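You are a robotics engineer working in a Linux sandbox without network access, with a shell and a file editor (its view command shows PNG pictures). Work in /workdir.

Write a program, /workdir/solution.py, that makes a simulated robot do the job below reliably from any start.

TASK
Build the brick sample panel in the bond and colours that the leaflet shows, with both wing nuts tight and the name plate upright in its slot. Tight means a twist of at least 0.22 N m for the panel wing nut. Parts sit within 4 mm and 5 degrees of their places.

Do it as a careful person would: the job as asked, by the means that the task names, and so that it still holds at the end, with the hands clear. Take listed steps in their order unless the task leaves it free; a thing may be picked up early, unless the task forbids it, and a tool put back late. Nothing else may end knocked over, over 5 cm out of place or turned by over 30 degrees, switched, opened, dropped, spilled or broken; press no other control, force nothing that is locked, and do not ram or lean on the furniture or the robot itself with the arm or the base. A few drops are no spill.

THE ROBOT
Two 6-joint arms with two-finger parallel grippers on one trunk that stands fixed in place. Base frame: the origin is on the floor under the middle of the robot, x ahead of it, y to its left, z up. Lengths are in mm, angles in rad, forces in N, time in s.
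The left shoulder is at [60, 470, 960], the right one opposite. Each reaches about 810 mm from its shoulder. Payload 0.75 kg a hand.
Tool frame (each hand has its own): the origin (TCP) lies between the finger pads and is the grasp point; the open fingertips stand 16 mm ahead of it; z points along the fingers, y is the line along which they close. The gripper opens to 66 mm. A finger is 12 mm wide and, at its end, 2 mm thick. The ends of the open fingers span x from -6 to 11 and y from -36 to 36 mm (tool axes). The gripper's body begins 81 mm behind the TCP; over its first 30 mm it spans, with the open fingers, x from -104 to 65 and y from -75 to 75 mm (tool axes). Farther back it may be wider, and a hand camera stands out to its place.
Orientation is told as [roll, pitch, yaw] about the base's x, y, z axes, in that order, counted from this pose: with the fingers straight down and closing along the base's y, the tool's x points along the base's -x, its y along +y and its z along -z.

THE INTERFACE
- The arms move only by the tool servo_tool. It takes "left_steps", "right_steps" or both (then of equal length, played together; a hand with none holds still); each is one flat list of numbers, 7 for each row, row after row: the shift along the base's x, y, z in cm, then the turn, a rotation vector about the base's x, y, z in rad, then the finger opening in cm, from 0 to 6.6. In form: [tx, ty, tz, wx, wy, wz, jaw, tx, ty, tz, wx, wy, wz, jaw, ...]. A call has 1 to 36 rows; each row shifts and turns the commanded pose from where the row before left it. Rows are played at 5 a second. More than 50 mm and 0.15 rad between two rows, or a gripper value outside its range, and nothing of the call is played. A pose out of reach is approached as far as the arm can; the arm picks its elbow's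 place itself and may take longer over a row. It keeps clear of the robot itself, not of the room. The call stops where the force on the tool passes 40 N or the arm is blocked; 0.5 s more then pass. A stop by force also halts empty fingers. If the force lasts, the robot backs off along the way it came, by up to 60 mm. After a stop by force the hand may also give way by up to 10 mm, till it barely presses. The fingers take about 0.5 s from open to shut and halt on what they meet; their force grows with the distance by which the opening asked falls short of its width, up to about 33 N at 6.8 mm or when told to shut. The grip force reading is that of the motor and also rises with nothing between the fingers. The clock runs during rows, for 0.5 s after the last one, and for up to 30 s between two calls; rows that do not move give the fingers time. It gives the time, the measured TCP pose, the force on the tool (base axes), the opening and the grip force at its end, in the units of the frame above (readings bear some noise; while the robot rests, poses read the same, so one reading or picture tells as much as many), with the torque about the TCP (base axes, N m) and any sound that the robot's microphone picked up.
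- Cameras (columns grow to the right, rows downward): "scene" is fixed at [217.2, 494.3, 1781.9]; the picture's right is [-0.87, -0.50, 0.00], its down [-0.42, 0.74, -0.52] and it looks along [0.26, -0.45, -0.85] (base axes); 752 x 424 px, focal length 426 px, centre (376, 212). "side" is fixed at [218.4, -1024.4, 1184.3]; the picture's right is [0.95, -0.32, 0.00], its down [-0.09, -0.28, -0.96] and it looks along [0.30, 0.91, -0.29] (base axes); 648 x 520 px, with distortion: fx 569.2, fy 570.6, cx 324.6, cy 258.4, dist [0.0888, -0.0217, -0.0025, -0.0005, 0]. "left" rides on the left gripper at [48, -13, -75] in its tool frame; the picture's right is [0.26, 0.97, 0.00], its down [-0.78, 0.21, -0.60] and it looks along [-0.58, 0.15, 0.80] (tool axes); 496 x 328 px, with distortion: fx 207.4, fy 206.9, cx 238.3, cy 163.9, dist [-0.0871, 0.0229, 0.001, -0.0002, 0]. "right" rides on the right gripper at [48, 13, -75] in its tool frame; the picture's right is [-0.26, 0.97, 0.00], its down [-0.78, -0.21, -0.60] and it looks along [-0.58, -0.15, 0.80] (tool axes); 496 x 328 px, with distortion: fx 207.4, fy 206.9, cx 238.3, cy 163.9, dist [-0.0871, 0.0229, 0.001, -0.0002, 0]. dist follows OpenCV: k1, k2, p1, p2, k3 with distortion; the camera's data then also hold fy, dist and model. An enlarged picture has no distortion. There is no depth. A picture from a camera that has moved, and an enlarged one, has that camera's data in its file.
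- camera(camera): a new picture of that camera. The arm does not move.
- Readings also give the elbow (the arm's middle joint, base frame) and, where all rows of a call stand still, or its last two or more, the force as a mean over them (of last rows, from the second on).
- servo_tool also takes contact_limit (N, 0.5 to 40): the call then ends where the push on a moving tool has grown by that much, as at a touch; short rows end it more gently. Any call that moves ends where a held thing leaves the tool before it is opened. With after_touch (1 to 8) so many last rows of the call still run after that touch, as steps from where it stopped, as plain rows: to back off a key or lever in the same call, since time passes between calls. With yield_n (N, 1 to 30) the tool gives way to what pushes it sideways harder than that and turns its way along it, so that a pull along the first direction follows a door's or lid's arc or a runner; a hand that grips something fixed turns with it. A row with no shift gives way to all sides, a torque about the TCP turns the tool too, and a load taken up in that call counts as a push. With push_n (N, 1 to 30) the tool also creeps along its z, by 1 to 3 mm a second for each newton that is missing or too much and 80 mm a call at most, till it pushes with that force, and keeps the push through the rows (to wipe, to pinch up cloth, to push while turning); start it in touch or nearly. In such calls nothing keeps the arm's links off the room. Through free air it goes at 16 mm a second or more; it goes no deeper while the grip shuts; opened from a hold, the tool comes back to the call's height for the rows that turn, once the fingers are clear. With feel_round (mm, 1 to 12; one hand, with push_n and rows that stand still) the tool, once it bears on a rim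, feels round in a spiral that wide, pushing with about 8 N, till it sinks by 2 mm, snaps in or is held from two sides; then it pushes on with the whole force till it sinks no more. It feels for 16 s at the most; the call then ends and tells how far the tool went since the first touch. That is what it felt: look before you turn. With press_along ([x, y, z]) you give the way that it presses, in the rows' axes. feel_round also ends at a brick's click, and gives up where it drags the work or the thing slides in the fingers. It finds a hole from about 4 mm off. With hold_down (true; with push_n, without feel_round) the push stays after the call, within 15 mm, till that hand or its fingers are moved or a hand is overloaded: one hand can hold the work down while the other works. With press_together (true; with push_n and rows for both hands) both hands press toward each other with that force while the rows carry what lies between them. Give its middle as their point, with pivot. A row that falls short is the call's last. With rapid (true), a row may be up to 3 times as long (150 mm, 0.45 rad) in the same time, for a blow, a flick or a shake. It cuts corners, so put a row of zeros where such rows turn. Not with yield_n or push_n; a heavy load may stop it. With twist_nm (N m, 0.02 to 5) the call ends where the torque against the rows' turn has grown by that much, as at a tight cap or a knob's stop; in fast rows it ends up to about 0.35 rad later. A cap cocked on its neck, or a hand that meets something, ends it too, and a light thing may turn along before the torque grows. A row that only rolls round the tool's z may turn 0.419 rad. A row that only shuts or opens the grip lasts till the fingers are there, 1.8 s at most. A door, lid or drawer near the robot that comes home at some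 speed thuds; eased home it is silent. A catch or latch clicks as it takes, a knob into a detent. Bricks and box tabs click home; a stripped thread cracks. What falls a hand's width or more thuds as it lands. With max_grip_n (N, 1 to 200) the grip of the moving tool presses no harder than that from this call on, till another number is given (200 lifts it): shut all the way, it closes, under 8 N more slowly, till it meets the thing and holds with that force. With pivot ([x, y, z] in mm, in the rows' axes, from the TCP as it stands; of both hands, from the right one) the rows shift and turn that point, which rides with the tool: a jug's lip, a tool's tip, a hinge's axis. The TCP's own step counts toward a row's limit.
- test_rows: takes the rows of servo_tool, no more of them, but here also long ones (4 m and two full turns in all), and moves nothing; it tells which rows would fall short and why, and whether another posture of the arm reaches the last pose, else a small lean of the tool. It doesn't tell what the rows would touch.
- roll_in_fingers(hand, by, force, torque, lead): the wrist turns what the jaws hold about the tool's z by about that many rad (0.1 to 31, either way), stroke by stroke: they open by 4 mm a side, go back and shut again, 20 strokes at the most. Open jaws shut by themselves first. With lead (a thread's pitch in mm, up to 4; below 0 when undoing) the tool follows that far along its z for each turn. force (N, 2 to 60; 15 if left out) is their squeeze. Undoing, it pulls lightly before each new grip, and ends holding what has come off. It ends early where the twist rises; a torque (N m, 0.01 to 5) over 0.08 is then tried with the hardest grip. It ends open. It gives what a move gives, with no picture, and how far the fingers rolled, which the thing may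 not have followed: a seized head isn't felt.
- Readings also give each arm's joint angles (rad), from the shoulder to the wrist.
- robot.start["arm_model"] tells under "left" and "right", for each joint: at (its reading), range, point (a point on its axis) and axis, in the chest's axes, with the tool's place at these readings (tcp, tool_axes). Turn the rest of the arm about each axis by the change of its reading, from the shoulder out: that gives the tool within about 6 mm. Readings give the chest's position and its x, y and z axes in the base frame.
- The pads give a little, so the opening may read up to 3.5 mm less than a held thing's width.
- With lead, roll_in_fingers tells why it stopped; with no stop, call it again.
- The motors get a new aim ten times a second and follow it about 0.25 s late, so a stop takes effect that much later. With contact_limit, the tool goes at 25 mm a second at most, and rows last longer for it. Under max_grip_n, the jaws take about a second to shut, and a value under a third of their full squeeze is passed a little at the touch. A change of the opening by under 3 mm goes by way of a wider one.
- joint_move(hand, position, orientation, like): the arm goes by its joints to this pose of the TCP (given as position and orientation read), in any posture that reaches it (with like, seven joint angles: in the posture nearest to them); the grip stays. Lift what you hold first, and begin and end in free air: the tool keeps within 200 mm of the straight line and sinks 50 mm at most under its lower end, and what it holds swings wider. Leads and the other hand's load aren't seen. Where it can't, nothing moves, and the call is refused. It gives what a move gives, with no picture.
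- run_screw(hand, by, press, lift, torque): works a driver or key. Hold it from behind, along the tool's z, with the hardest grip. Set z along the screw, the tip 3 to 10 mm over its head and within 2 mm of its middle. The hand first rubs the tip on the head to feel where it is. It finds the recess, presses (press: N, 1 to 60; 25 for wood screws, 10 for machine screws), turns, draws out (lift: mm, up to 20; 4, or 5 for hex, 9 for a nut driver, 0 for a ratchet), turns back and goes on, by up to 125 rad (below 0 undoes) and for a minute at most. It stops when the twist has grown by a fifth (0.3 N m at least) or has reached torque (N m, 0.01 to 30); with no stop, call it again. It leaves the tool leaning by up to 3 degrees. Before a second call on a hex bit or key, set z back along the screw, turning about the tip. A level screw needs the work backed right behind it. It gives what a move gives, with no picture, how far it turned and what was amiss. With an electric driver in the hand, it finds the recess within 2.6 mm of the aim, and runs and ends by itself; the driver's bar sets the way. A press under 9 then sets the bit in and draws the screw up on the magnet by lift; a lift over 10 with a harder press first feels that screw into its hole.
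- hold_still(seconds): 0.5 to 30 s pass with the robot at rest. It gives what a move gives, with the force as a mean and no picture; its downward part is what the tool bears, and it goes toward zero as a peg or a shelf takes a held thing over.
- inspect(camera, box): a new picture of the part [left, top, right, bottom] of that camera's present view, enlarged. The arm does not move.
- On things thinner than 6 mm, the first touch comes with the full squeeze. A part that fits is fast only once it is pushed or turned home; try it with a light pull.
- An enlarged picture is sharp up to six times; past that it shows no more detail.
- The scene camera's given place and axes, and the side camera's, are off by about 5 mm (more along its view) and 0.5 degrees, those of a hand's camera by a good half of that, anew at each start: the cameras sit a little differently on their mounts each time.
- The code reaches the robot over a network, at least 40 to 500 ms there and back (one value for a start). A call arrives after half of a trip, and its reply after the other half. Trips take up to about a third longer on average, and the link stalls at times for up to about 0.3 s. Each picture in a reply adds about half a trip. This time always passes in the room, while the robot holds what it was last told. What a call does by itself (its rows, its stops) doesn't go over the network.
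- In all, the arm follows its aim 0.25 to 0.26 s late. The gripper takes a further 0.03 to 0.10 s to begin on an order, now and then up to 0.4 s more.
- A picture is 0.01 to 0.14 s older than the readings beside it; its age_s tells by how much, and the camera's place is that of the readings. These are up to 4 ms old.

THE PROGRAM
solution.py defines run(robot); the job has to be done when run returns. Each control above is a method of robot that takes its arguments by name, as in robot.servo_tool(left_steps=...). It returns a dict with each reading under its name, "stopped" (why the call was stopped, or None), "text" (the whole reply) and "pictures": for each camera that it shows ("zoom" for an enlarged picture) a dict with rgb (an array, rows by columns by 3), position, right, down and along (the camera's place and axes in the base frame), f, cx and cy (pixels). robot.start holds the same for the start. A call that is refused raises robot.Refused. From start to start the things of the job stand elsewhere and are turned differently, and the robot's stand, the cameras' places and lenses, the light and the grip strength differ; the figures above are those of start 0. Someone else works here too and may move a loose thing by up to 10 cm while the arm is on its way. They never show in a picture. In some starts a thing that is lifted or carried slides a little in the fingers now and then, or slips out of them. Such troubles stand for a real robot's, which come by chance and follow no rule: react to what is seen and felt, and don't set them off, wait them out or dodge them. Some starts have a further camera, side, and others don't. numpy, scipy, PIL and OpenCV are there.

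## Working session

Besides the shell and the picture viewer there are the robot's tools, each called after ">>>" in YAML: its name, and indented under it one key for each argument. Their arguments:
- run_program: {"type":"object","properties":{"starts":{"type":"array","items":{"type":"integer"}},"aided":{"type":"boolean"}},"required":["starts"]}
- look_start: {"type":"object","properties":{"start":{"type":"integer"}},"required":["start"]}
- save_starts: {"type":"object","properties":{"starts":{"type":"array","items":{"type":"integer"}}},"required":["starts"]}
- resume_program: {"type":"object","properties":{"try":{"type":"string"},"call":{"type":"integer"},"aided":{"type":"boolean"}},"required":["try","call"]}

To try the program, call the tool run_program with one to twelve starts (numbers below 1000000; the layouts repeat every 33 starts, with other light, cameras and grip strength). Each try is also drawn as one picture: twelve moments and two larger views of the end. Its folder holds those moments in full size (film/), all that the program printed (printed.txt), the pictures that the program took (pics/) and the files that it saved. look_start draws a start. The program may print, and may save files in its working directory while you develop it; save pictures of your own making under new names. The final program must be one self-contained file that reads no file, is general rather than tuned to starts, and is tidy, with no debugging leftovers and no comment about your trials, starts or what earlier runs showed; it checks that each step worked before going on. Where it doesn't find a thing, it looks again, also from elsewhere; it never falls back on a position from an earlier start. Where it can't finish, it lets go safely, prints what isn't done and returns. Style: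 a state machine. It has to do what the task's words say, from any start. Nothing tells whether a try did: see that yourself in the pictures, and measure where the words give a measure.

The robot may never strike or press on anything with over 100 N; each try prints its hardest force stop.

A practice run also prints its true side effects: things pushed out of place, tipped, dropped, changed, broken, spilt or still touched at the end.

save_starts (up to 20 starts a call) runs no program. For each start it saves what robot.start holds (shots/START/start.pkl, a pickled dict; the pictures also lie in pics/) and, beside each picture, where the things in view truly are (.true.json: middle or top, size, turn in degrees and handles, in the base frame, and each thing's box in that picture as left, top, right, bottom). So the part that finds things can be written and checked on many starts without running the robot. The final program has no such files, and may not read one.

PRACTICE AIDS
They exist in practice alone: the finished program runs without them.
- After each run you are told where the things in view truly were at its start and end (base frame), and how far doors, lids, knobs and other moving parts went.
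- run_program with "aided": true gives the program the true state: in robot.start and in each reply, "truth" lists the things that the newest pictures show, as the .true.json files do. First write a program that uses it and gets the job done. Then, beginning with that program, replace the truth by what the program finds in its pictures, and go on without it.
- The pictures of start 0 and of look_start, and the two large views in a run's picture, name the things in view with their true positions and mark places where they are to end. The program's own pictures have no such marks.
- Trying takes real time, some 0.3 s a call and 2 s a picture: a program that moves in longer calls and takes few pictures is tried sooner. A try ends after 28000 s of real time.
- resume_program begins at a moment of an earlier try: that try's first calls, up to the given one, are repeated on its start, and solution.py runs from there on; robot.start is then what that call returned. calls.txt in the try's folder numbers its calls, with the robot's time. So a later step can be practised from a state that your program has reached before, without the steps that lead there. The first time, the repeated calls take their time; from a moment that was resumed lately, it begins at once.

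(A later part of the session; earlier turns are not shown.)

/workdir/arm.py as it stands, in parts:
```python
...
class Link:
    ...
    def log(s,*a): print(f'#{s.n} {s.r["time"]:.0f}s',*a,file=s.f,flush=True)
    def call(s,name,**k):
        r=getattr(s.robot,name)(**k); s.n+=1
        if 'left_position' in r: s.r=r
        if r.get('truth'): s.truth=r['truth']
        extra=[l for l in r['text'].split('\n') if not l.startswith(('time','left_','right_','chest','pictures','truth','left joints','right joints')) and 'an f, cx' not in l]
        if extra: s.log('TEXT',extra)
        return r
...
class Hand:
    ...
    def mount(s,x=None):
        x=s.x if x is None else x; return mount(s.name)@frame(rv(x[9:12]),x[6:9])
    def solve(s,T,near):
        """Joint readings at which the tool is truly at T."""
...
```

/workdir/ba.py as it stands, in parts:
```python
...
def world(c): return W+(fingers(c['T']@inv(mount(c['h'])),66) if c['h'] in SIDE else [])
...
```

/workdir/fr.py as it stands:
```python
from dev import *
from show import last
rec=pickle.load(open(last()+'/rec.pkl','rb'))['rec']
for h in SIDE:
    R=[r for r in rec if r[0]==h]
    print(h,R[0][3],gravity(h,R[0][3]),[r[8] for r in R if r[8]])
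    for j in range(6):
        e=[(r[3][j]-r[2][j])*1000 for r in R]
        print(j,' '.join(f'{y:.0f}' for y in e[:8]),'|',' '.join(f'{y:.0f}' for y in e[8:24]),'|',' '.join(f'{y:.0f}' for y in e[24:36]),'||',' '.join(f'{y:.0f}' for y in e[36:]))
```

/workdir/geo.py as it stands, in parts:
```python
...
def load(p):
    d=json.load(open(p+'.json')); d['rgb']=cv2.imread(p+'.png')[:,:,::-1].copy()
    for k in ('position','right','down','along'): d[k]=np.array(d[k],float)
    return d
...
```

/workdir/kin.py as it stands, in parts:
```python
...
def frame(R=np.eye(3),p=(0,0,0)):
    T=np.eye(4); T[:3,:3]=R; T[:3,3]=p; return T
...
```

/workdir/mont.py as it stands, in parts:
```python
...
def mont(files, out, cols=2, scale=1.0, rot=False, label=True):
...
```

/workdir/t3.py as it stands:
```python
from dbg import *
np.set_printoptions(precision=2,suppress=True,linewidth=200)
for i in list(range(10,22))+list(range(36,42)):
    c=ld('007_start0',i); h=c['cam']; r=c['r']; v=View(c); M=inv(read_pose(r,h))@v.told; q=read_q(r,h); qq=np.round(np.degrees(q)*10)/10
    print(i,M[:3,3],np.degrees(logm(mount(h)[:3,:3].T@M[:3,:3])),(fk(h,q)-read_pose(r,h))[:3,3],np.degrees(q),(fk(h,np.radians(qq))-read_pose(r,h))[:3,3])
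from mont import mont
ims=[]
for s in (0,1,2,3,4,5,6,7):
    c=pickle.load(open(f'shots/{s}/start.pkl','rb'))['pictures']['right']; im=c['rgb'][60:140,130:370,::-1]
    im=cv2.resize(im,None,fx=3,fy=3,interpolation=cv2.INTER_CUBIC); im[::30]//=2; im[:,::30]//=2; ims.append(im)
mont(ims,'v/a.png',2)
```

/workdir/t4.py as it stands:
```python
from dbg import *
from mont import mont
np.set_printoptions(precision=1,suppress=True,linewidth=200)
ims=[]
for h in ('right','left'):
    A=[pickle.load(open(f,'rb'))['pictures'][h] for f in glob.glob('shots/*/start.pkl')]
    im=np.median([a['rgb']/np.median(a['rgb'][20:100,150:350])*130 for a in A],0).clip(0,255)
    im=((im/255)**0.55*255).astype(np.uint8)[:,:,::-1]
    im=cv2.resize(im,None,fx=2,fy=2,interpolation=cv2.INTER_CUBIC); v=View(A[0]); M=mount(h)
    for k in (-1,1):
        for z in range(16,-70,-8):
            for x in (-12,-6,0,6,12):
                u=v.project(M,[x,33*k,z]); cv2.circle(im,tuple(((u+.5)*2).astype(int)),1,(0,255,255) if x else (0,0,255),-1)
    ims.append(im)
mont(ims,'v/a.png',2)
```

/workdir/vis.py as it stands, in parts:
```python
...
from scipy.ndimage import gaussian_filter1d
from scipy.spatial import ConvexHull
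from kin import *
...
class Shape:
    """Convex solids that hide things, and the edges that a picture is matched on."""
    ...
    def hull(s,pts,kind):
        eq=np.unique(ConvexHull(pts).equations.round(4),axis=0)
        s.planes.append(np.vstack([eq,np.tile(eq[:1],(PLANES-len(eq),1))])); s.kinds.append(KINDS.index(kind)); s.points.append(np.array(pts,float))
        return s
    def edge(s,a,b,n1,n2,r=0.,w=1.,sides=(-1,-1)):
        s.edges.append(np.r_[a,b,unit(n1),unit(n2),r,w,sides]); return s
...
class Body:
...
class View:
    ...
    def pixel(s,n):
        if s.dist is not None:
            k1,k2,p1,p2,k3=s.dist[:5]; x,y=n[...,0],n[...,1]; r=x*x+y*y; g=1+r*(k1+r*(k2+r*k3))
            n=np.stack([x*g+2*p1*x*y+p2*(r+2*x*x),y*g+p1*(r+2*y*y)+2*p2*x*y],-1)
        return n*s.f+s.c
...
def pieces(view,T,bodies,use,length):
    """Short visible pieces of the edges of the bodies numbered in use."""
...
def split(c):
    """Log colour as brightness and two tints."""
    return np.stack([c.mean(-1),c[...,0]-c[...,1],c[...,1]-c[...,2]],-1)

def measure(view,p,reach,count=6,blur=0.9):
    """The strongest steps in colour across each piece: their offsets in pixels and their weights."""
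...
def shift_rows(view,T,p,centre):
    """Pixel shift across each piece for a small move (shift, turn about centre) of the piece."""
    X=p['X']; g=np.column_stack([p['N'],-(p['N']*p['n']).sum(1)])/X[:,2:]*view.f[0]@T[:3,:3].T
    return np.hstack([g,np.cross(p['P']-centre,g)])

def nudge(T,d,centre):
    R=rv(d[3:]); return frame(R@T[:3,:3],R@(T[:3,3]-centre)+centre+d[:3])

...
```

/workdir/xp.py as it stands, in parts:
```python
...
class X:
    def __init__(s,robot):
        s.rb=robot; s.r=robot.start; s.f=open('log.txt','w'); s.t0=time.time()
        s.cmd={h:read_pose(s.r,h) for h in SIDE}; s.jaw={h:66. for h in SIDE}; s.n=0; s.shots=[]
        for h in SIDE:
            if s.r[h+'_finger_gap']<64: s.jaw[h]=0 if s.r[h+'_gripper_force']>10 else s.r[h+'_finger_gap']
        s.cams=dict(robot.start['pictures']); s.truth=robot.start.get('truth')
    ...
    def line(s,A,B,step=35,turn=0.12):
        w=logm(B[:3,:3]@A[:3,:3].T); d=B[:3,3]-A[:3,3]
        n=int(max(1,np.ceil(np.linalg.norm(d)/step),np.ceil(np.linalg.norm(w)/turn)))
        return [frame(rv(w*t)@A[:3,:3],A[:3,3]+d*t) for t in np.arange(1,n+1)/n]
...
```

```bash
cd /workdir && cat ba.py; cat mont.py; which black autopep8 yapf pyflakes; python3 -c "import black" ; python3 -c "import pycodestyle"
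```

```text
from dbg import *
import shapes, vis, sys
from mont import mont
np.set_printoptions(precision=2,suppress=True,linewidth=200)
P0=dict(px0=-60,px1=25,py=236,pz=3,floor=12,rody=209,rail_a=222.5,hw=13.5,lipb=3.5,sx0=-53,sx1=-41,sy=54,sz=15,scx=-40,scy=218,rodr=4,
        web0=3.5,web1=9.5,top=13,holer=4.7,brick=4.7,mw=8.5,mz=1.5,bx=0,by=0,base_a=222.5)
def mk(p):
    def slip(colour,length):
        a=length/2; s=Shape().box([-10,-a+p['brick'],0],[10,a-p['brick'],57],colour,r=1.2,w=(0.7,1,0.7))
        for k in (-1,1): s.box([-p['mw'],min(k*a,k*(a-5)),p['mz']],[p['mw'],max(k*a,k*(a-5)),57-p['mz']],'mortar',r=1.5,w=(0.5,0,0.5),skip=[(1,int(k<0))])
        return s
    def chan(s,z0,z1,zt,zb,below,a):
        hw=p['hw']; s.hull([[x,y,z] for x in (-hw,hw) for y in (-a,a) for z in (z0,z1)],'steel')
        for k in (-1,1):
            for z,zz,u in ((z1,zt,1),(z0,zb,-1))[:1+below]:
                s.hull([[k*x,y,h] for x,h in ((10.8,z),(hw,z),(hw,zz),(hw-1,zz)) for y in (-a,a)],'steel')
                s.edge([k*hw,-a,zz],[k*hw,a,zz],k*EX,u*EZ); s.edge([-hw,k*a,z],[hw,k*a,z],k*EY,u*EZ)
            if not below: s.edge([k*hw,-a,z0],[k*hw,a,z0],k*EX,-EZ); s.edge([-hw,k*a,z0],[hw,k*a,z0],k*EY,-EZ)
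            for j in (-1,1): s.edge([j*hw,k*a,zb],[j*hw,k*a,zt],j*EX,k*EY)
        return s
    rail=chan(Shape(),p['web0'],p['web1'],p['top'],0,True,p['rail_a'])
    for k in (-1,1): rail.ring([0,k*p['rody'],p['web1']],p['holer'],'hole','steel',w=1.5)
    s=Shape().box([p['px0'],-p['py'],0],[p['px1'],p['py'],p['pz']],'dark',w=(1,1,0),skip=[(2,0)])
    chan(s,p['pz'],p['floor'],p['floor']+p['lipb'],p['pz'],False,p['base_a'])
    s.box([p['sx0'],-p['sy'],p['pz']],[p['sx1'],p['sy'],p['sz']],'dark',w=(0.4,0.4,0))
    for k in (-1,1):
        s.post(0,k*p['rody'],p['floor'],270,4,'steel'); s.ring([p['scx'],k*p['scy'],p['pz']+1],5,'steel','dark',w=0.6)
    d={'base':s,'rail':rail}
    for c in ('red','buff','brown'): d['slip'+c]=slip(c,203); d['half'+c]=slip(c,101.5)
    return d
def key(b): return b.name+(KINDS[b.shape.kinds[0]] if b.name in('slip','half') else '')
names=[k for k in P0 if k not in('bx','by','rodr')]
W=truth_world(json.load(open('shots/0/pics/000_scene.true.json'))['things']); T0=[b.T.copy() for b in W]
use=[i for i,b in enumerate(W) if b.name in('base','rail','slip','half')]
cams=[]
for i in range(0,48):
    if i in(10,13,17,21,23,36,37,40,42,47,1): continue
    c=ld('007_start0',i); cams.append(dict(v=View(c),h=c['cam'],i=i,grp=c['cam'] if c['cam'] in('scene','side') else i))
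def world(c): return W+(fingers(c['T']@inv(mount(c['h'])),66) if c['h'] in SIDE else [])
for c in cams:
    c['T']=c['v'].told
    for it in range(2):
        S=np.diag([6,6,6,.04,.04,.04]) if c['h'] in SIDE else np.diag([5,5,5,.008,.008,.008])
        c['T'],_,c['q'],n=locate(c['v'],c['T'],S/(1+it),world(c),use)
cams=[c for c in cams if c['q']>0.3]; print([(c['i'],round(c['q'],2)) for c in cams])
p=dict(P0); nb=len(W); nc=len(cams); npar=len(names); N=6*nc+3*nb+npar+4
shift=np.zeros(4)
for it in range(9):
    sh=mk(p)
    for i in use: W[i].shape=sh[key(W[i])]
    dE={}
    for k in names:
        s2=mk({**p,k:p[k]+0.01}); dE[k]={n:(np.array(s2[n].edges)-np.array(sh[n].edges))/0.01 for n in sh}
    H=np.zeros((N,N)); g=np.zeros(N); sg=[2.5,2,2,1.5,1.2,1,0.8,0.8,0.7][it]; qs=[]
    for ci,c in enumerate(cams):
        v=c['v']; q=pieces(v,c['T'],world(c),use,12); at,w=measure(v,q,6,3)
        e=w*np.exp(-0.5*(at/sg)**2); k=q['w']/(e.sum(1)+0.12)/(sg*sg+.3); J=np.zeros((len(at),N)); qs.append((w*np.exp(-.5*at**2)).max(1).mean())
        J[:,6*ci:6*ci+6]=-shift_rows(v,c['T'],q,c['T'][:3,3])
        if c['h'] in SIDE: J[:,N-4:N-2]=q['N']
        else: J[:,N-2:]=q['N']*0
        for b in set(q['body']):
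            m=q['body']==b; R=shift_rows(v,c['T'],q,W[b].T[:3,3])[m]; J[m,6*nc+3*b:6*nc+3*b+3]=R[:,[0,1,5]]
            for j,n in enumerate(names):
                d=dE[n][key(W[b])][q['edge'][m]]; J[m,6*nc+3*nb+j]=(R[:,:3]*(((d[:,:3]+d[:,3:6])/2)@W[b].T[:3,:3].T)).sum(1)
        H+=(J.T*(k*e.sum(1)))@J; g+=J.T@(k*(e*at).sum(1))
    pr=np.r_[np.tile([1e-3]*3+[1]*3,nc),np.tile([10,10,40000],nb),np.ones(npar)*0.3,np.ones(4)*1e6]; pr[6*nc:6*nc+3]=[.1,.1,1e3]
    r=np.zeros(N)
    for b in range(nb): r[6*nc+3*b:6*nc+3*b+3]=np.r_[(T0[b]-W[b].T)[:2,3],logm(T0[b][:3,:3]@W[b].T[:3,:3].T)[2]]
    d=np.linalg.solve(H+np.diag(pr),g+pr*r)
    for ci,c in enumerate(cams): c['T']=nudge(c['T'],d[6*ci:6*ci+6],c['T'][:3,3])
    for b in range(nb): e=d[6*nc+3*b:6*nc+3*b+3]; W[b].T=nudge(W[b].T,np.r_[e[:2],0,0,0,e[2]],W[b].T[:3,3])
    for j,n in enumerate(names): p[n]+=d[6*nc+3*nb+j]
    print(it,np.mean(qs).round(3))
print({k:round(float(x),1) for k,x in p.items()}); print(W[0].T[:3,3],logm(W[0].T[:3,:3]))
print([(W[b].T[:2,3]-T0[b][:2,3]).round(1).tolist() for b in use])
pickle.dump(([(c['i'],c['h'],c['T'],c['q']) for c in cams],[b.T for b in W]),open('ba.pkl','wb'))
mont([draw(c['v'],c['T'],world(c),scale=1.3,flip=c['h'] in SIDE) for c in cams if c['i'] in(2,3,4,9,39,44)],'v/a.png',2)
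import sys, cv2, numpy as np
def mont(files, out, cols=2, scale=1.0, rot=False, label=True):
    ims=[]
    for f in files:
        im=cv2.imread(f) if isinstance(f,str) else f
        if rot: im=im[::-1,::-1].copy()
        if scale!=1: im=cv2.resize(im,None,fx=scale,fy=scale,interpolation=cv2.INTER_CUBIC if scale>1 else cv2.INTER_AREA)
        if label and isinstance(f,str): cv2.putText(im,f.split('/')[-1][:-4],(3,12),0,0.45,(0,255,255),1)
        ims.append(im)
    h=max(i.shape[0] for i in ims); w=max(i.shape[1] for i in ims)
    rows=(len(ims)+cols-1)//cols
    M=np.zeros((rows*h,cols*w,3),np.uint8)
    for k,i in enumerate(ims):
        M[k//cols*h:k//cols*h+i.shape[0],k%cols*w:k%cols*w+i.shape[1]]=i
    cv2.imwrite(out,M)
if __name__=='__main__':
    a=sys.argv
    mont(a[5:],a[1],int(a[2]),float(a[3]),a[4]=='r')which: no black in (/usr/local/sbin:/usr/local/bin:/usr/sbin:/usr/bin:/sbin:/bin)
which: no autopep8 in (/usr/local/sbin:/usr/local/bin:/usr/sbin:/usr/bin:/sbin:/bin)
which: no yapf in (/usr/local/sbin:/usr/local/bin:/usr/sbin:/usr/bin:/sbin:/bin)
which: no pyflakes in (/usr/local/sbin:/usr/local/bin:/usr/sbin:/usr/bin:/sbin:/bin)
Traceback (most recent call last):
  File "<string>", line 1, in <module>
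    import black
ModuleNotFoundError: No module named 'black'
Traceback (most recent call last):
  File "<string>", line 1, in <module>
    import pycodestyle
ModuleNotFoundError: No module named 'pycodestyle'
```

```bash
cd /workdir && cat > fba.py <<'E'
from dbg import *
from mont import mont
np.set_printoptions(precision=2,suppress=True,linewidth=200)
P0=dict(a0=-1.,a1=8.,b0=-6.,b1=14.,t0=1.5,t1=19.,zt=16.,y0=0.,y1=0.)
def mk(p,k):
    s=Shape(); zt=p['zt']; zb=-20
    A=lambda x,y,z:np.array([x,k*y,z])
    tip=[A(p['a0'],p['y0'],zt),A(p['a1'],p['y0'],zt),A(p['a1'],p['t0'],zt),A(p['a0'],p['t0'],zt)]
    root=[A(p['b0'],p['y1'],zb),A(p['b1'],p['y1'],zb),A(p['b1'],p['t1'],zb),A(p['b0'],p['t1'],zb)]
    s.hull(tip+root,'black')
    n=[A(-1,0,.12),A(0,-1,0),A(1,0,.15),A(0,1,.48)]
    for i in range(4): s.edge(tip[i],root[i],n[i],n[(i+1)%4])
    s.edge(tip[0],tip[1],n[1],EZ); s.edge(tip[2],tip[3],n[3],EZ)
    return s
cams=[]
for n in list(range(20))+list(range(33,39)):
    st=pickle.load(open(f'shots/{n}/start.pkl','rb'))
    for h in SIDE: cams.append(dict(v=View(st['pictures'][h]),h=h,gap=66.,g=(n,h),n=n))
for run,n in (('009_start2',2),('010_start2',2),('008_start0',0),('007_start0',0)):
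    for f in sorted(glob.glob(f'runs/{run}/shot*.pkl')):
        c=pickle.load(open(f,'rb'))
        if c['cam'] in SIDE and 'dist' in c and 'r' in c and c['r'][c['cam']+'_gripper_force']<5: cams.append(dict(v=View(c),h=c['cam'],gap=c['r'][c['cam']+'_finger_gap'],g=(n,c['cam']),n=n))
print(len(cams),sorted({round(c['gap']) for c in cams}))
G=sorted({c['g'] for c in cams}); X={g:np.zeros(6) for g in G}; p=dict(P0); names=list(p); S=np.array([2.5]*3+[0.3*np.pi/180]*3)
def pcs(c,p):
    T=nudge(mount(c['h']),X[c['g']],mount(c['h'])[:3,3]); B=[Body('f',mk(p,k),frame(p=[0,k*c['gap']/2,0])) for k in (-1,1)]
    q=pieces(c['v'],T,B,[0,1],8); keep=(q['sides']==BLACK).sum(1)==1; q={k:a[keep] for k,a in q.items()}
    q['sides']=np.where(q['sides']==BLACK,BLACK,TABLE); return T,B,q
for g in G:
    c=[c for c in cams if c['g']==g][0]; T,B,q=pcs(c,p); at,w=measure(c['v'],q,22,5)
    d,_,hit=solve(-shift_rows(c['v'],T,q,T[:3,3])*S,at,w,q['w'],np.zeros(6),[3,3,2,2,1.5],20); X[g]=d*S
for it in range(10):
    N=6*len(G)+len(names); H=np.zeros((N,N)); gr=np.zeros(N); sg=[3,3,2,2,1.5,1.2,1,.8,.8,.7][it]; qs=[]
    dE={n:[(np.array(mk({**p,n:p[n]+.01},k).edges)-np.array(mk(p,k).edges))/.01 for k in (-1,1)] for n in names}
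    for c in cams:
        T,B,q=pcs(c,p); at,w=measure(c['v'],q,7,3); e=w*np.exp(-.5*(at/sg)**2); k=q['w']/(e.sum(1)+.12)/(sg*sg+.3); J=np.zeros((len(at),N)); i=G.index(c['g'])
        R=shift_rows(c['v'],T,q,T[:3,3]); J[:,6*i:6*i+6]=-R; qs.append((w*np.exp(-.5*at**2)).max(1).mean())
        E=np.array([B[b].shape.edges[e_] for b,e_ in zip(q['body'],q['edge'])]); t=np.where(q['edge']<4,(q['P'][:,2]-E[:,2])/(E[:,5]-E[:,2]+1e-9),(q['P'][:,0]-E[:,0])/(E[:,3]-E[:,0]+1e-9))[:,None]
        for j,n in enumerate(names):
            d=np.array([dE[n][b][e_] for b,e_ in zip(q['body'],q['edge'])]); J[:,6*len(G)+j]=(R[:,:3]*(d[:,:3]*(1-t)+d[:,3:6]*t)).sum(1)
        H+=(J.T*(k*e.sum(1)))@J; gr+=J.T@(k*(e*at).sum(1))
    pr=np.r_[np.tile(1/S**2,len(G)),[.1,.1,.1,.1,.1,.1,20,3,3]]; r=-np.r_[np.concatenate([X[g] for g in G]),[p[n]-P0[n] for n in names]]
    d=np.linalg.solve(H+np.diag(pr),gr+pr*r)
    for i,g in enumerate(G): X[g]=X[g]+d[6*i:6*i+6]
    for j,n in enumerate(names): p[n]+=d[6*len(G)+j]
    print(it,np.mean(qs).round(2),{k:round(float(x),1) for k,x in p.items()})
A=np.array([X[g] for g in G]); A[:,3:]*=57.3; print(A.mean(0),A.std(0)); print({g:X[g][:3].round(1) for g in G if g[0] in(0,2)})
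ims=[]
for c in [cams[i] for i in (0,3,8,21,54,55)]:
    T,B,q=pcs(c,p); v=c['v']; im=cv2.resize(v.rgb[:,:,::-1].astype(np.uint8),None,fx=3,fy=3,interpolation=cv2.INTER_CUBIC)
    for n in q['n']: cv2.circle(im,tuple(((v.pixel(n)+.5)*3-.5).round().astype(int)),1,(0,255,0),-1)
    ims.append(im[360:780,330:1130])
mont(ims,'v/a.png',2)
E
python3 fba.py
```

```text
116 [40, 45, 66]
0 0.62 {'a0': -0.8, 'a1': 8.9, 'b0': -10.2, 'b1': 15.9, 't0': 0.2, 't1': 16.7, 'zt': 15.9, 'y0': -0.3, 'y1': 1.5}
1 0.79 {'a0': -1.2, 'a1': 9.3, 'b0': -11.6, 'b1': 16.1, 't0': -1.1, 't1': 16.3, 'zt': 15.9, 'y0': -0.2, 'y1': 2.1}
2 0.82 {'a0': -1.5, 'a1': 9.3, 'b0': -12.1, 'b1': 16.1, 't0': -1.2, 't1': 16.0, 'zt': 15.9, 'y0': -0.0, 'y1': 2.4}
3 0.84 {'a0': -1.0, 'a1': 9.4, 'b0': -11.3, 'b1': 16.2, 't0': -1.9, 't1': 15.5, 'zt': 16.0, 'y0': -0.2, 'y1': 2.0}
4 0.83 {'a0': -1.9, 'a1': 9.0, 'b0': -11.1, 'b1': 16.1, 't0': -0.8, 't1': 15.8, 'zt': 16.0, 'y0': 0.4, 'y1': 1.9}
5 0.84 {'a0': -1.8, 'a1': 9.1, 'b0': -11.9, 'b1': 16.2, 't0': -0.9, 't1': 15.4, 'zt': 16.0, 'y0': 0.3, 'y1': 2.3}
6 0.85 {'a0': -1.9, 'a1': 9.1, 'b0': -12.3, 'b1': 16.2, 't0': -0.8, 't1': 15.3, 'zt': 16.0, 'y0': 0.4, 'y1': 2.5}
7 0.85 {'a0': -1.8, 'a1': 9.1, 'b0': -12.6, 'b1': 16.4, 't0': -1.1, 't1': 14.6, 'zt': 16.1, 'y0': 0.3, 'y1': 2.7}
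8 0.85 {'a0': -2.2, 'a1': 9.1, 'b0': -12.7, 'b1': 16.4, 't0': -0.8, 't1': 14.7, 'zt': 16.0, 'y0': 0.5, 'y1': 2.7}
9 0.85 {'a0': -2.3, 'a1': 9.1, 'b0': -12.8, 'b1': 16.5, 't0': -0.8, 't1': 14.5, 'zt': 16.0, 'y0': 0.6, 'y1': 2.8}
[ 0.06  0.12 -0.08 -0.01  0.   -0.04] [2.76 2.03 2.92 0.14 0.1  0.25]
{(0, 'left'): array([-1.4,  1.6,  0.2]), (0, 'right'): array([-2.1, -1.4,  1.7]), (2, 'left'): array([ 2.6,  2.8, -3.3]), (2, 'right'): array([ 8.1,  2.6, -3.3])}
```

View /workdir/v/a.png

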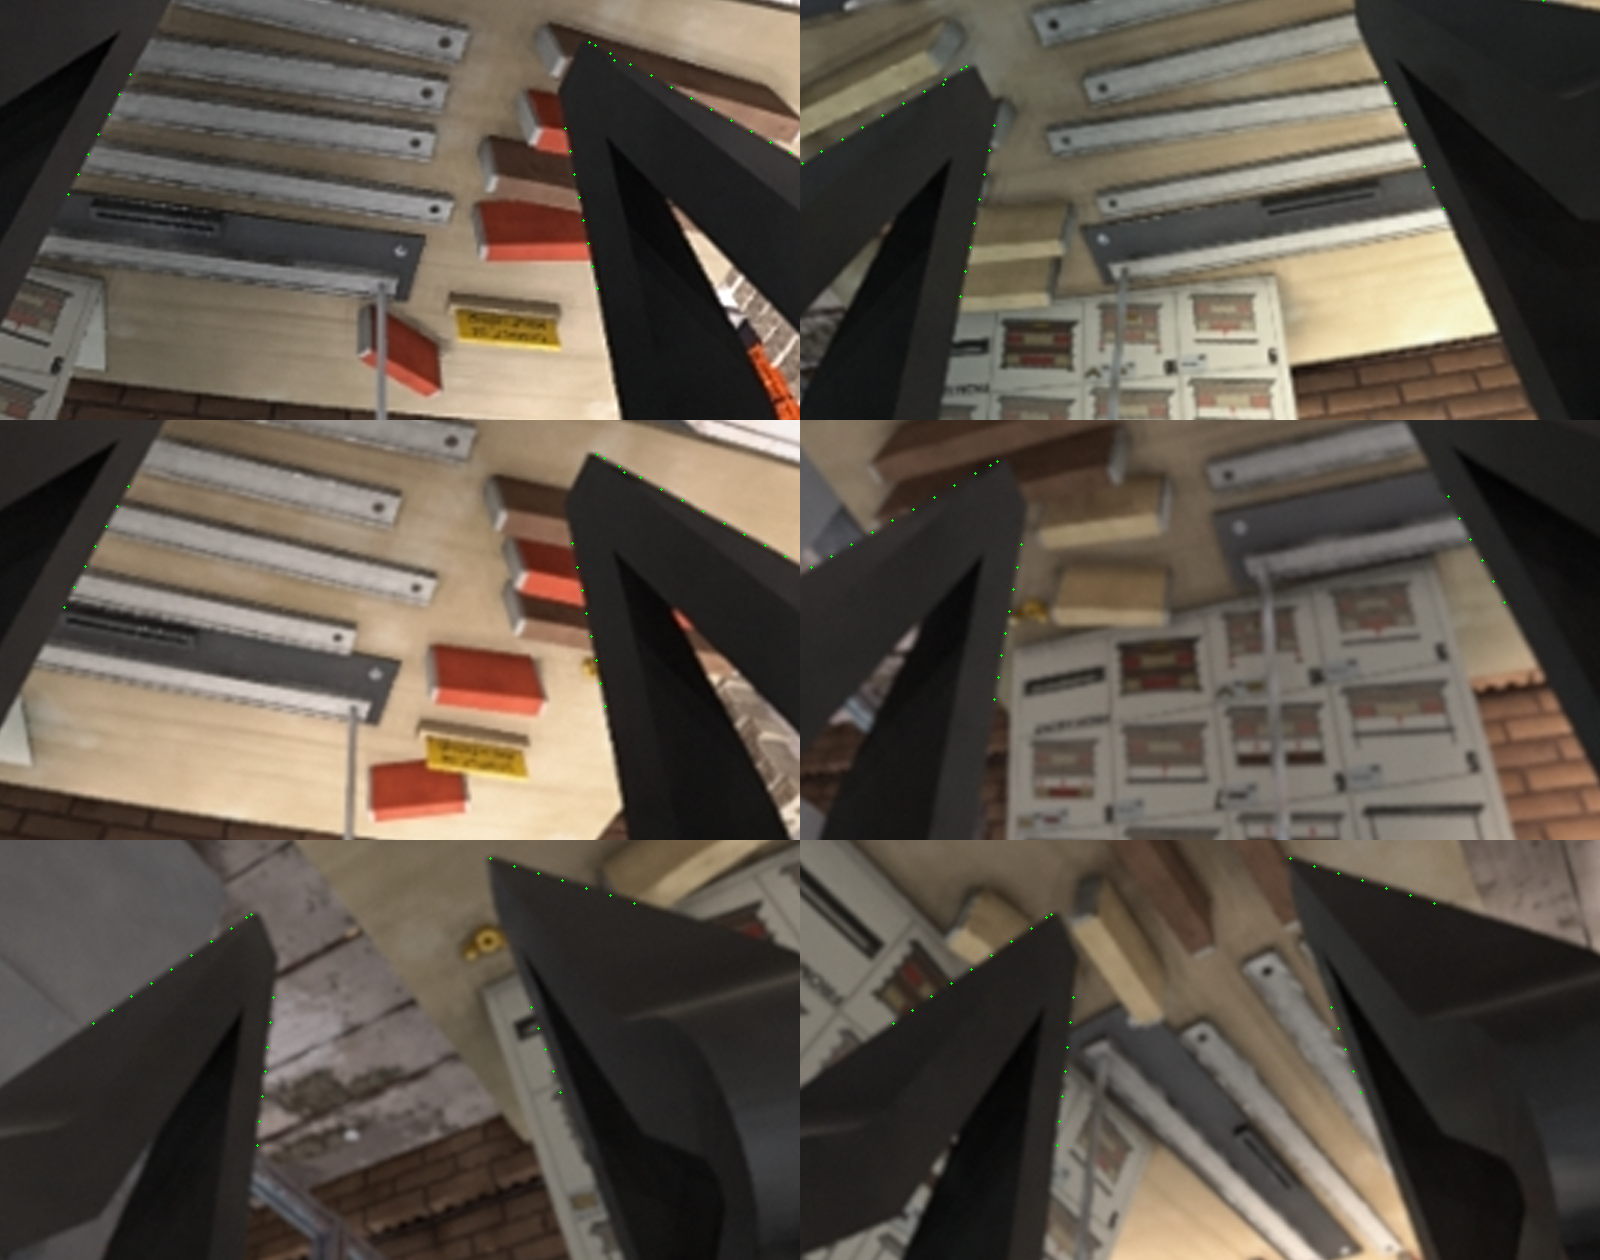

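```bash
cd /workdir && grep -h TEXT runs/*/log.txt | sed 's/^#[0-9]* [0-9]*s //' | sed 's/[0-9.-]\+/N/g' | sort | uniq -c | sort -rn | cut -c1-600 | head; python3 - <<'E'
import pickle
c=pickle.load(open('/workdir/runs/009_start2/shot013.pkl','rb')); print({k:(v if len(str(v))<120 else '...') for k,v in c['r'].items()}); print([k for k in c if k not in('rgb',)])
E
sed -n 10,20p runs/009_start2/calls.txt | cut -c1-300; ls runs/009_start2
```

```text
     60 TEXT ['stops so far: N, the hardest at N N']
     20 TEXT ['taken']
      2 TEXT ["right hand out of reach, approached as far as the arm can: row N (row N: the arm can't take that pose from this posture; short by N mm and N rad)"]
      1 TEXT ['stops so far: N, the hardest at N N', 'stopped in row N (right hand): the force on the tool passed its limit at N N (the readings are from after the stop); the commanded pose is now the measured one']
      1 TEXT ['stops so far: N, the hardest at N N', 'stopped in row N (left hand): the force on the tool passed its limit at N N (the readings are from after the stop); the commanded pose is now the measured one']
{'stopped': None, 'time': 24.6, 'left_position': [274.8, 90.2, 1083.6], 'left_orientation': [0.016, 0.007, -0.003], 'left_force': [-0.4, 0.3, -1.6], 'left_wrist_torque': [-0.03, 0.01, 0.02], 'left_finger_gap': 66.3, 'left_gripper_force': 0.1, 'left_joint angles': [1.058, 0.297, 0.0, 1.093, -0.002, 1.77, 1.052], 'left_elbow': [129.0, 340.9, 1227.4], 'right_position': [562.5, -28.4, 815.4], 'right_orientation': [-0.099, 0.922, -2.583], 'right_force': [1.7, 2.5, -5.0], 'right_wrist_torque': [-0.1, -0.04, -0.05], 'right_finger_gap': 66.0, 'right_gripper_force': 0.0, 'right_joint angles': [0.733, 0.859, 0.0, 1.337, -1.082, 0.045, -1.955], 'right_elbow': [258.6, -291.2, 1112.3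], 'right hand out of reach, approached as far as the arm can': "row 4 (row 4: the arm can't take that pose from this posture; short by 11.0 mm and 0.105 rad)", "right joints allow a turn about the tool's z of": [5.585, -1.047], 'chest position': [-0.1, 0.0, 960.0], 'chest axes': [[1.0, 0.0, 0.0], [0.0, 1.0, 0.0], [0.0, 0.0, 1.0]], 'truth': '...'}
['position', 'right', 'down', 'along', 'f', 'cx', 'cy', 'fy', 'dist', 'model', 'age_s', 'r', 'truth', 'cam', 'tag', 'T', 'T0', 'x', 'bodies', 'load']
10 20.1 s servo_tool
11 20.4 s camera
12 22.0 s servo_tool
13 22.2 s camera
14 22.7 s inspect
15 24.6 s servo_tool
16 24.9 s camera
17 26.3 s servo_tool
18 26.6 s camera
19 27.1 s inspect
20 34.9 s servo_tool
calls.txt
film
film.png
log.txt
pics
printed.txt
rec.pkl
shot000.pkl
shot001.pkl
shot002.pkl
shot003.pkl
shot004.pkl
shot005.pkl
shot006.pkl
shot007.pkl
shot008.pkl
shot009.pkl
shot010.pkl
shot011.pkl
shot012.pkl
shot013.pkl
shot014.pkl
shot015.pkl
solution.py
```

```bash
mkdir -p /workdir/src /workdir/old && cd /workdir && mv t1.py t2.py t3.py t4.py geo.py ba.py fba.py fr.py arm.py dev.py dbg.py shapes.py vis.py kin.py xp.py ba.pkl old/ && cat > src/00_head.py <<'E'
"""Builds the brick sample panel: four courses of slips between joint rails, the name plate and two wing nuts.

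One Kalman filter holds the errors of both arms, of the cameras and of every part's pose; each picture is matched
against the edges of simple solid models and corrects all of them at once. The job itself is a state machine.
Lengths are in mm and angles in rad. Poses are 4 x 4 matrices. A part's frame has y along its length and z up,
with the origin in the middle of its underside.
"""
import functools
import itertools

import cv2
import numpy as np
from scipy.ndimage import gaussian_filter1d
from scipy.spatial import ConvexHull
from scipy.spatial.transform import Rotation
E
cat > src/10_geometry.py <<'E'
# Geometry and the arms' kinematics
DEG=np.pi/180
EX,EY,EZ=np.eye(3)
SIDE={'left':1,'right':-1}
DOWN=np.diag([-1.,1.,-1.])
FLANGE=np.array([[0.,0.,1.],[0.,1.,0.],[-1.,0.,0.]])
UPPER_ARM,UPPER_ARM_SKEW,FOREARM,WRIST_TO_TCP=np.hypot(60,300),np.arctan2(60,300),300.,200.
JOINT_LOW=np.array([-3.,-1.75,0.5,-2.95,0.17,-2.95])
JOINT_HIGH=np.array([3.,1.19,3.,2.95,2.1,2.95])

def rx(a):
    c,s=np.cos(a),np.sin(a); return np.array([[1,0,0],[0,c,-s],[0,s,c]])
def ry(a):
    c,s=np.cos(a),np.sin(a); return np.array([[c,0,s],[0,1,0],[-s,0,c]])
def rz(a):
    c,s=np.cos(a),np.sin(a); return np.array([[c,-s,0],[s,c,0],[0,0,1]])
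def rotation(vector): return cv2.Rodrigues(np.array(vector,float))[0]
def rotation_vector(R): return Rotation.from_matrix(R).as_rotvec()
def norm(v,axis=-1): return np.linalg.norm(v,axis=axis)
def unit(v): return np.asarray(v,float)/(norm(v)[...,None]+1e-12)
def wrap(angle,period=2*np.pi): return (angle+period/2)%period-period/2
def frame(R=np.eye(3),p=(0,0,0)):
    T=np.eye(4); T[:3,:3]=R; T[:3,3]=p; return T
def place(x,y,z,yaw=0.): return frame(rz(yaw),(x,y,z))
def inverse(T): return frame(T[:3,:3].T,-T[:3,:3].T@T[:3,3])
def apply(T,points): return np.asarray(points,float)@T[:3,:3].T+T[:3,3]
def shifted(T,shift): return frame(T[:3,:3],T[:3,3]+shift)
def turned(T,R,centre): return frame(R@T[:3,:3],R@(T[:3,3]-centre)+centre)
def yaw_of(T): return np.arctan2(-T[0,1],T[1,1])
def tilt_of(T): return np.arccos(np.clip(T[2,2],-1,1))
def axes(z,y):
    """The rotation with this z axis and with its y axis nearest to y."""
    z=unit(z); y=unit(y-z*np.dot(y,z)); return np.column_stack([np.cross(y,z),y,z])
def difference(A,B):
    """The shift and the turn that lead from pose A to pose B, in base axes."""
    return np.r_[B[:3,3]-A[:3,3],rotation_vector(B[:3,:3]@A[:3,:3].T)]
def between(A,B,step,turn):
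    """Even steps from pose A to pose B."""
    d=difference(A,B); count=int(max(1,np.ceil(norm(d[:3])/step),np.ceil(norm(d[3:])/turn)))
    return [frame(rotation(d[3:]*t)@A[:3,:3],A[:3,3]+d[:3]*t) for t in np.arange(1,count+1)/count]
def adjoint(T):
    """Maps a small shift and turn in T's own axes to a twist about the base's origin."""
    R=T[:3,:3]; return np.block([[R,np.cross(T[:3,3],R.T).T],[np.zeros((3,3)),R]])
def shoulder(side): return np.array([60.,470.*side,960.])
def chain(side,q):
    """The tool's pose, the joints' axes and a point on each axis."""
    R=rz(-side*q[0]); directions=[-side*EZ,R[:,1],R[:,1]]
    R=R@ry(q[1]); elbow=shoulder(side)+R@[60,0,300]
    R=R@ry(q[2]-np.pi/2); wrist=elbow+FOREARM*R[:,0]; directions.append(-side*R[:,0])
    R=R@rx(-side*q[3]); directions.append(R[:,1])
    R=R@ry(q[4]); directions.append(-side*R[:,0])
    tool=frame(R@rx(-side*q[5])@FLANGE,wrist+WRIST_TO_TCP*R[:,0])
    return tool,np.array(directions),np.array([shoulder(side),shoulder(side),elbow,wrist,wrist,wrist])
def joint_angles(side,T):
    """The joint angles that give a tool pose with the elbow up and the wrist bent one way; nan beyond reach."""
    w=T[:3,3]-WRIST_TO_TCP*T[:3,2]-shoulder(side); d=norm(w)
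    if not 50<d<UPPER_ARM+FOREARM: return np.full(6,np.nan)
    azimuth,elevation=np.arctan2(w[1],w[0]),np.arctan2(w[2],np.hypot(w[0],w[1]))
    lift=np.pi/2-elevation-np.arccos((UPPER_ARM**2+d*d-FOREARM**2)/(2*UPPER_ARM*d))-UPPER_ARM_SKEW
    bend=np.pi-np.arccos((UPPER_ARM**2+FOREARM**2-d*d)/(2*UPPER_ARM*FOREARM))+UPPER_ARM_SKEW
    M=(rz(azimuth)@ry(lift+bend-np.pi/2)).T@T[:3,:3]@FLANGE.T
    return np.array([-side*azimuth,lift,bend,-side*np.arctan2(M[1,0],-M[2,0]),np.arccos(np.clip(M[0,0],-1,1)),-side*np.arctan2(M[0,1],M[0,2])])
def gravity(side,q,load):
    """The torque in N m that the arm's weight and a load in kg put on each joint."""
    T,directions,points=chain(side,q); torque=np.zeros(6)
    for mass,at,count in ((0.8,(points[0]+2*points[2])/3,2),(0.75,(points[2]+points[3])/2,3),(0.85,apply(T,[8,0,-105]),6),(load,T[:3,3],6)):
        arm=at-points[:count]
        torque[:count]+=9.81e-3*mass*(arm[:,0]*directions[:count,1]-arm[:,1]*directions[:count,0])
    return torque
def camera_mount(side):
    """A hand camera's nominal pose in the tool frame."""
    along=unit([-0.577,0.153*side,0.802])
    return frame(axes(along,np.cross(along,[0.256*side,0.9666,0])),[48.3,-12.8*side,-74.7])
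E
cat > src/20_shapes.py <<'E'
# Solid models of the parts and of the gripper
TABLE_Z=740.
FULL,HALF,SLIP_HEIGHT,SLIP_THICK=203.,101.5,57.,20.
RAIL_LENGTH,RAIL_WIDTH,WEB,LIP=445.,27.2,6.,3.5
ROD_Y,ROD_TOP,CHANNEL_FLOOR,FOOT_THICK=208.4,280.,14.,5.5
SLOT_X,SLOT_TOP,SLOT_WIDTH,SLOT_LENGTH,BLOCK_WIDTH,BLOCK_LENGTH=-48.,18.,5.5,102.,15.5,112.
PLATE_LENGTH,PLATE_HEIGHT,PLATE_THICK,HOLDER_FLOOR,HOLDER_TOP=100.,46.,4.,5.,17.
HUB_RADIUS,HUB_HEIGHT,NUT_HEIGHT,WING_THICK=8.1,11.5,23.,3.9
TIP_Z,TIP_X0,TIP_X1,ROOT_X0,ROOT_X1,TIP_THICK,ROOT_THICK=16.,-1.8,9.,-8.,15.,1.,18.
COLOURS=dict(table=(185,160,120),steel=(150,150,150),dark=(70,70,74),brown=(120,76,60),red=(190,66,44),buff=(190,165,115),mortar=(150,150,148),brass=(190,150,40),yellow=(200,170,35),wood=(170,140,100),hole=(35,33,32),paper=(185,185,172),black=(30,30,32),unknown=(128,128,128))
PAINT={name:number for number,name in enumerate(COLOURS)}
LOG_COLOURS=np.log(np.array(list(COLOURS.values()),float)+10)
MOST_PLANES=10

class Shape:
    """Convex solids that hide and block things, the edges that pictures are matched on, and balls that fill it."""
    def __init__(self): self.planes=[]; self.paints=[]; self.corners=[]; self.edges=[]; self.balls=[]
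    def hull(self,corners,paint):
        planes=np.unique(ConvexHull(corners).equations.round(3),axis=0)
        self.planes.append(np.vstack([planes,np.tile(planes[:1],(MOST_PLANES-len(planes),1))]))
        self.paints.append(PAINT[paint]); self.corners+=list(corners)
        return self
    def edge(self,start,end,face1,face2,radius=0.,weight=1.,sides=(-1,-1)):
        """An edge between two faces, rounded with a radius. With equal faces it is the outline of a round bar."""
        self.edges.append(np.r_[start,end,unit(face1),unit(face2),radius,weight,sides]); return self
    def box(self,low,high,paint,radius=0.,weights=(1,1,1),skip=()):
        """A box; weights are for its edges along x, y and z, and skip names faces (axis, 0 or 1) without edges."""
        self.hull(list(itertools.product(*zip(low,high))),paint)
        inner=np.array([low,high],float)+[[radius],[-radius]]
        for axis,i,j in itertools.product(range(3),(0,1),(0,1)):
            u,v=(axis+1)%3,(axis+2)%3
            if weights[axis] and (u,i) not in skip and (v,j) not in skip:
                ends=inner.copy(); ends[:,u],ends[:,v]=inner[i,u],inner[j,v]
                self.edge(*ends,np.eye(3)[u]*(2*i-1),np.eye(3)[v]*(2*j-1),radius,weights[axis])
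        return self
    def block(self,low,high,paint): return self.box(low,high,paint,weights=(0,0,0))
    def post(self,x,y,bottom,top,radius,paint):
        self.hull([[x+radius*np.cos(a),y+radius*np.sin(a),z] for a in np.arange(8)*np.pi/4 for z in (bottom,top)],paint)
        return self.edge([x,y,bottom],[x,y,top],EZ,EZ,radius).edge([x,y,top],[x,y,bottom],EZ,EZ,radius)
    def marking(self,corners,inner,outer,weight=1.):
        """An anticlockwise outline on a face that looks up."""
        for start,end in zip(corners,np.roll(corners,-1,0)):
            self.edge(start,end,EZ+[0,1e-3,0],EZ,0,weight,(PAINT[inner],PAINT[outer]))
        return self
    def rim(self,centre,radius,up,weight=1.):
        """The edge at one end of an upright cylinder."""
        corners=circle(centre,radius,10)
        for start,end in zip(corners,np.roll(corners,-1,0)): self.edge(start,end,up*EZ,(start+end)/2-centre,0,weight)
        return self
    def fill(self,low,high,radius):
        rows=[np.linspace(a+radius,b-radius,int(np.ceil((b-a-2*radius)/(1.3*radius)))+1) if b-a>2*radius else [(a+b)/2] for a,b in zip(low,high)]
        self.balls+=[[*centre,radius] for centre in itertools.product(*rows)]; return self
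    def done(self):
        self.planes,self.paints,self.edges=np.array(self.planes,np.float32),np.array(self.paints),np.array(self.edges).reshape(-1,16)
        self.low,self.high,self.balls=np.min(self.corners,0),np.max(self.corners,0),np.array(self.balls).reshape(-1,4)
        return self

def circle(centre,radius,count=8):
    """A polygon whose sides' middles lie about on the circle."""
    a=np.arange(count)*2*np.pi/count
    return np.array(centre)+radius/np.cos(0.85*np.pi/count)*np.column_stack([np.cos(a),np.sin(a),0*a])
def slip_shape(colour,length):
    end=length/2; shape=Shape().box([-10,4.5-end,0],[10,end-4.5,SLIP_HEIGHT],colour,1.2,(0.7,1,0.7))
    shape.box([-8.8,-end,1],[8.8,5-end,SLIP_HEIGHT-1],'mortar',1.5,(0.5,0,0.5),[(1,1)])
    shape.box([-8.8,end-5,1],[8.8,end,SLIP_HEIGHT-1],'mortar',1.5,(0.5,0,0.5),[(1,0)])
    return shape.fill([-10,-end,0],[10,end,SLIP_HEIGHT],10)
def add_channel(shape,bottom,top,lips_below):
    """A rail's web with its lips."""
    end,side=RAIL_LENGTH/2,RAIL_WIDTH/2; shape.block([-side,-end,bottom],[side,end,top],'steel')
    for k in (-1,1):
        for z,up,lip in ((top,1,LIP),(bottom,-1,LIP*lips_below)):
            if lip: shape.hull([[k*x,y,z+up*h] for x,h in ((10.8,0),(side,0),(side,lip),(side-1,lip)) for y in (-end,end)],'steel')
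            shape.edge([k*side,-end,z+up*lip],[k*side,end,z+up*lip],k*EX,up*EZ)
            shape.edge([-side,k*end,z],[side,k*end,z],k*EY,up*EZ)
        for j in (-1,1): shape.edge([j*side,k*end,bottom-LIP*lips_below],[j*side,k*end,top+LIP],j*EX,k*EY)
    return shape
def rail_shape():
    shape=add_channel(Shape(),LIP,LIP+WEB,True)
    for k in (-1,1): shape.marking(circle([0,k*ROD_Y,LIP+WEB],4.5),'hole','steel',1.5)
    return shape.fill([-RAIL_WIDTH/2,-RAIL_LENGTH/2,0],[RAIL_WIDTH/2,RAIL_LENGTH/2,WEB+2*LIP],9)
def add_pocket(shape,x,bottom,top,paint,weight):
    """A block with a slot for the name plate."""
    shape.box([x-BLOCK_WIDTH/2,-BLOCK_LENGTH/2,bottom],[x+BLOCK_WIDTH/2,BLOCK_LENGTH/2,top],paint,0,(weight,)*3)
    return shape.marking(np.array([[-1,-1,0],[1,-1,0],[1,1,0],[-1,1,0]])*[SLOT_WIDTH/2,SLOT_LENGTH/2,0]+[x,0,top],'hole',paint,2*weight*(paint=='dark'))
def base_shape():
    shape=Shape().box([-60.5,-239.5,0],[29,239.5,FOOT_THICK],'dark',0,(1,1,0),[(2,0)])
    add_channel(shape,FOOT_THICK,CHANNEL_FLOOR,False); add_pocket(shape,SLOT_X,FOOT_THICK,SLOT_TOP,'dark',0.4)
    for k in (-1,1):
        shape.post(0,k*ROD_Y,CHANNEL_FLOOR,ROD_TOP,4,'steel').marking(circle([-40.5,k*220,7],5),'steel','dark',0.6)
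        shape.rim(np.array([0,k*ROD_Y,ROD_TOP]),3,1,0.5)
    return shape
def surroundings_shape():
    """The table and the leaflet's stand, in the frame of the panel's base."""
    board=np.array([[35,-110,0],[35,-470,0],[135,-470,290],[135,-110,290]],float)
    shape=Shape().block([-380,-600,-25],[230,600,0],'table')
    return shape.hull(np.vstack([board,board+[3,0,0],[[150,-110,0],[150,-470,0]]]),'paper')
def plate_shape():
    low,high=[-PLATE_THICK/2,-PLATE_LENGTH/2,0],[PLATE_THICK/2,PLATE_LENGTH/2,PLATE_HEIGHT]
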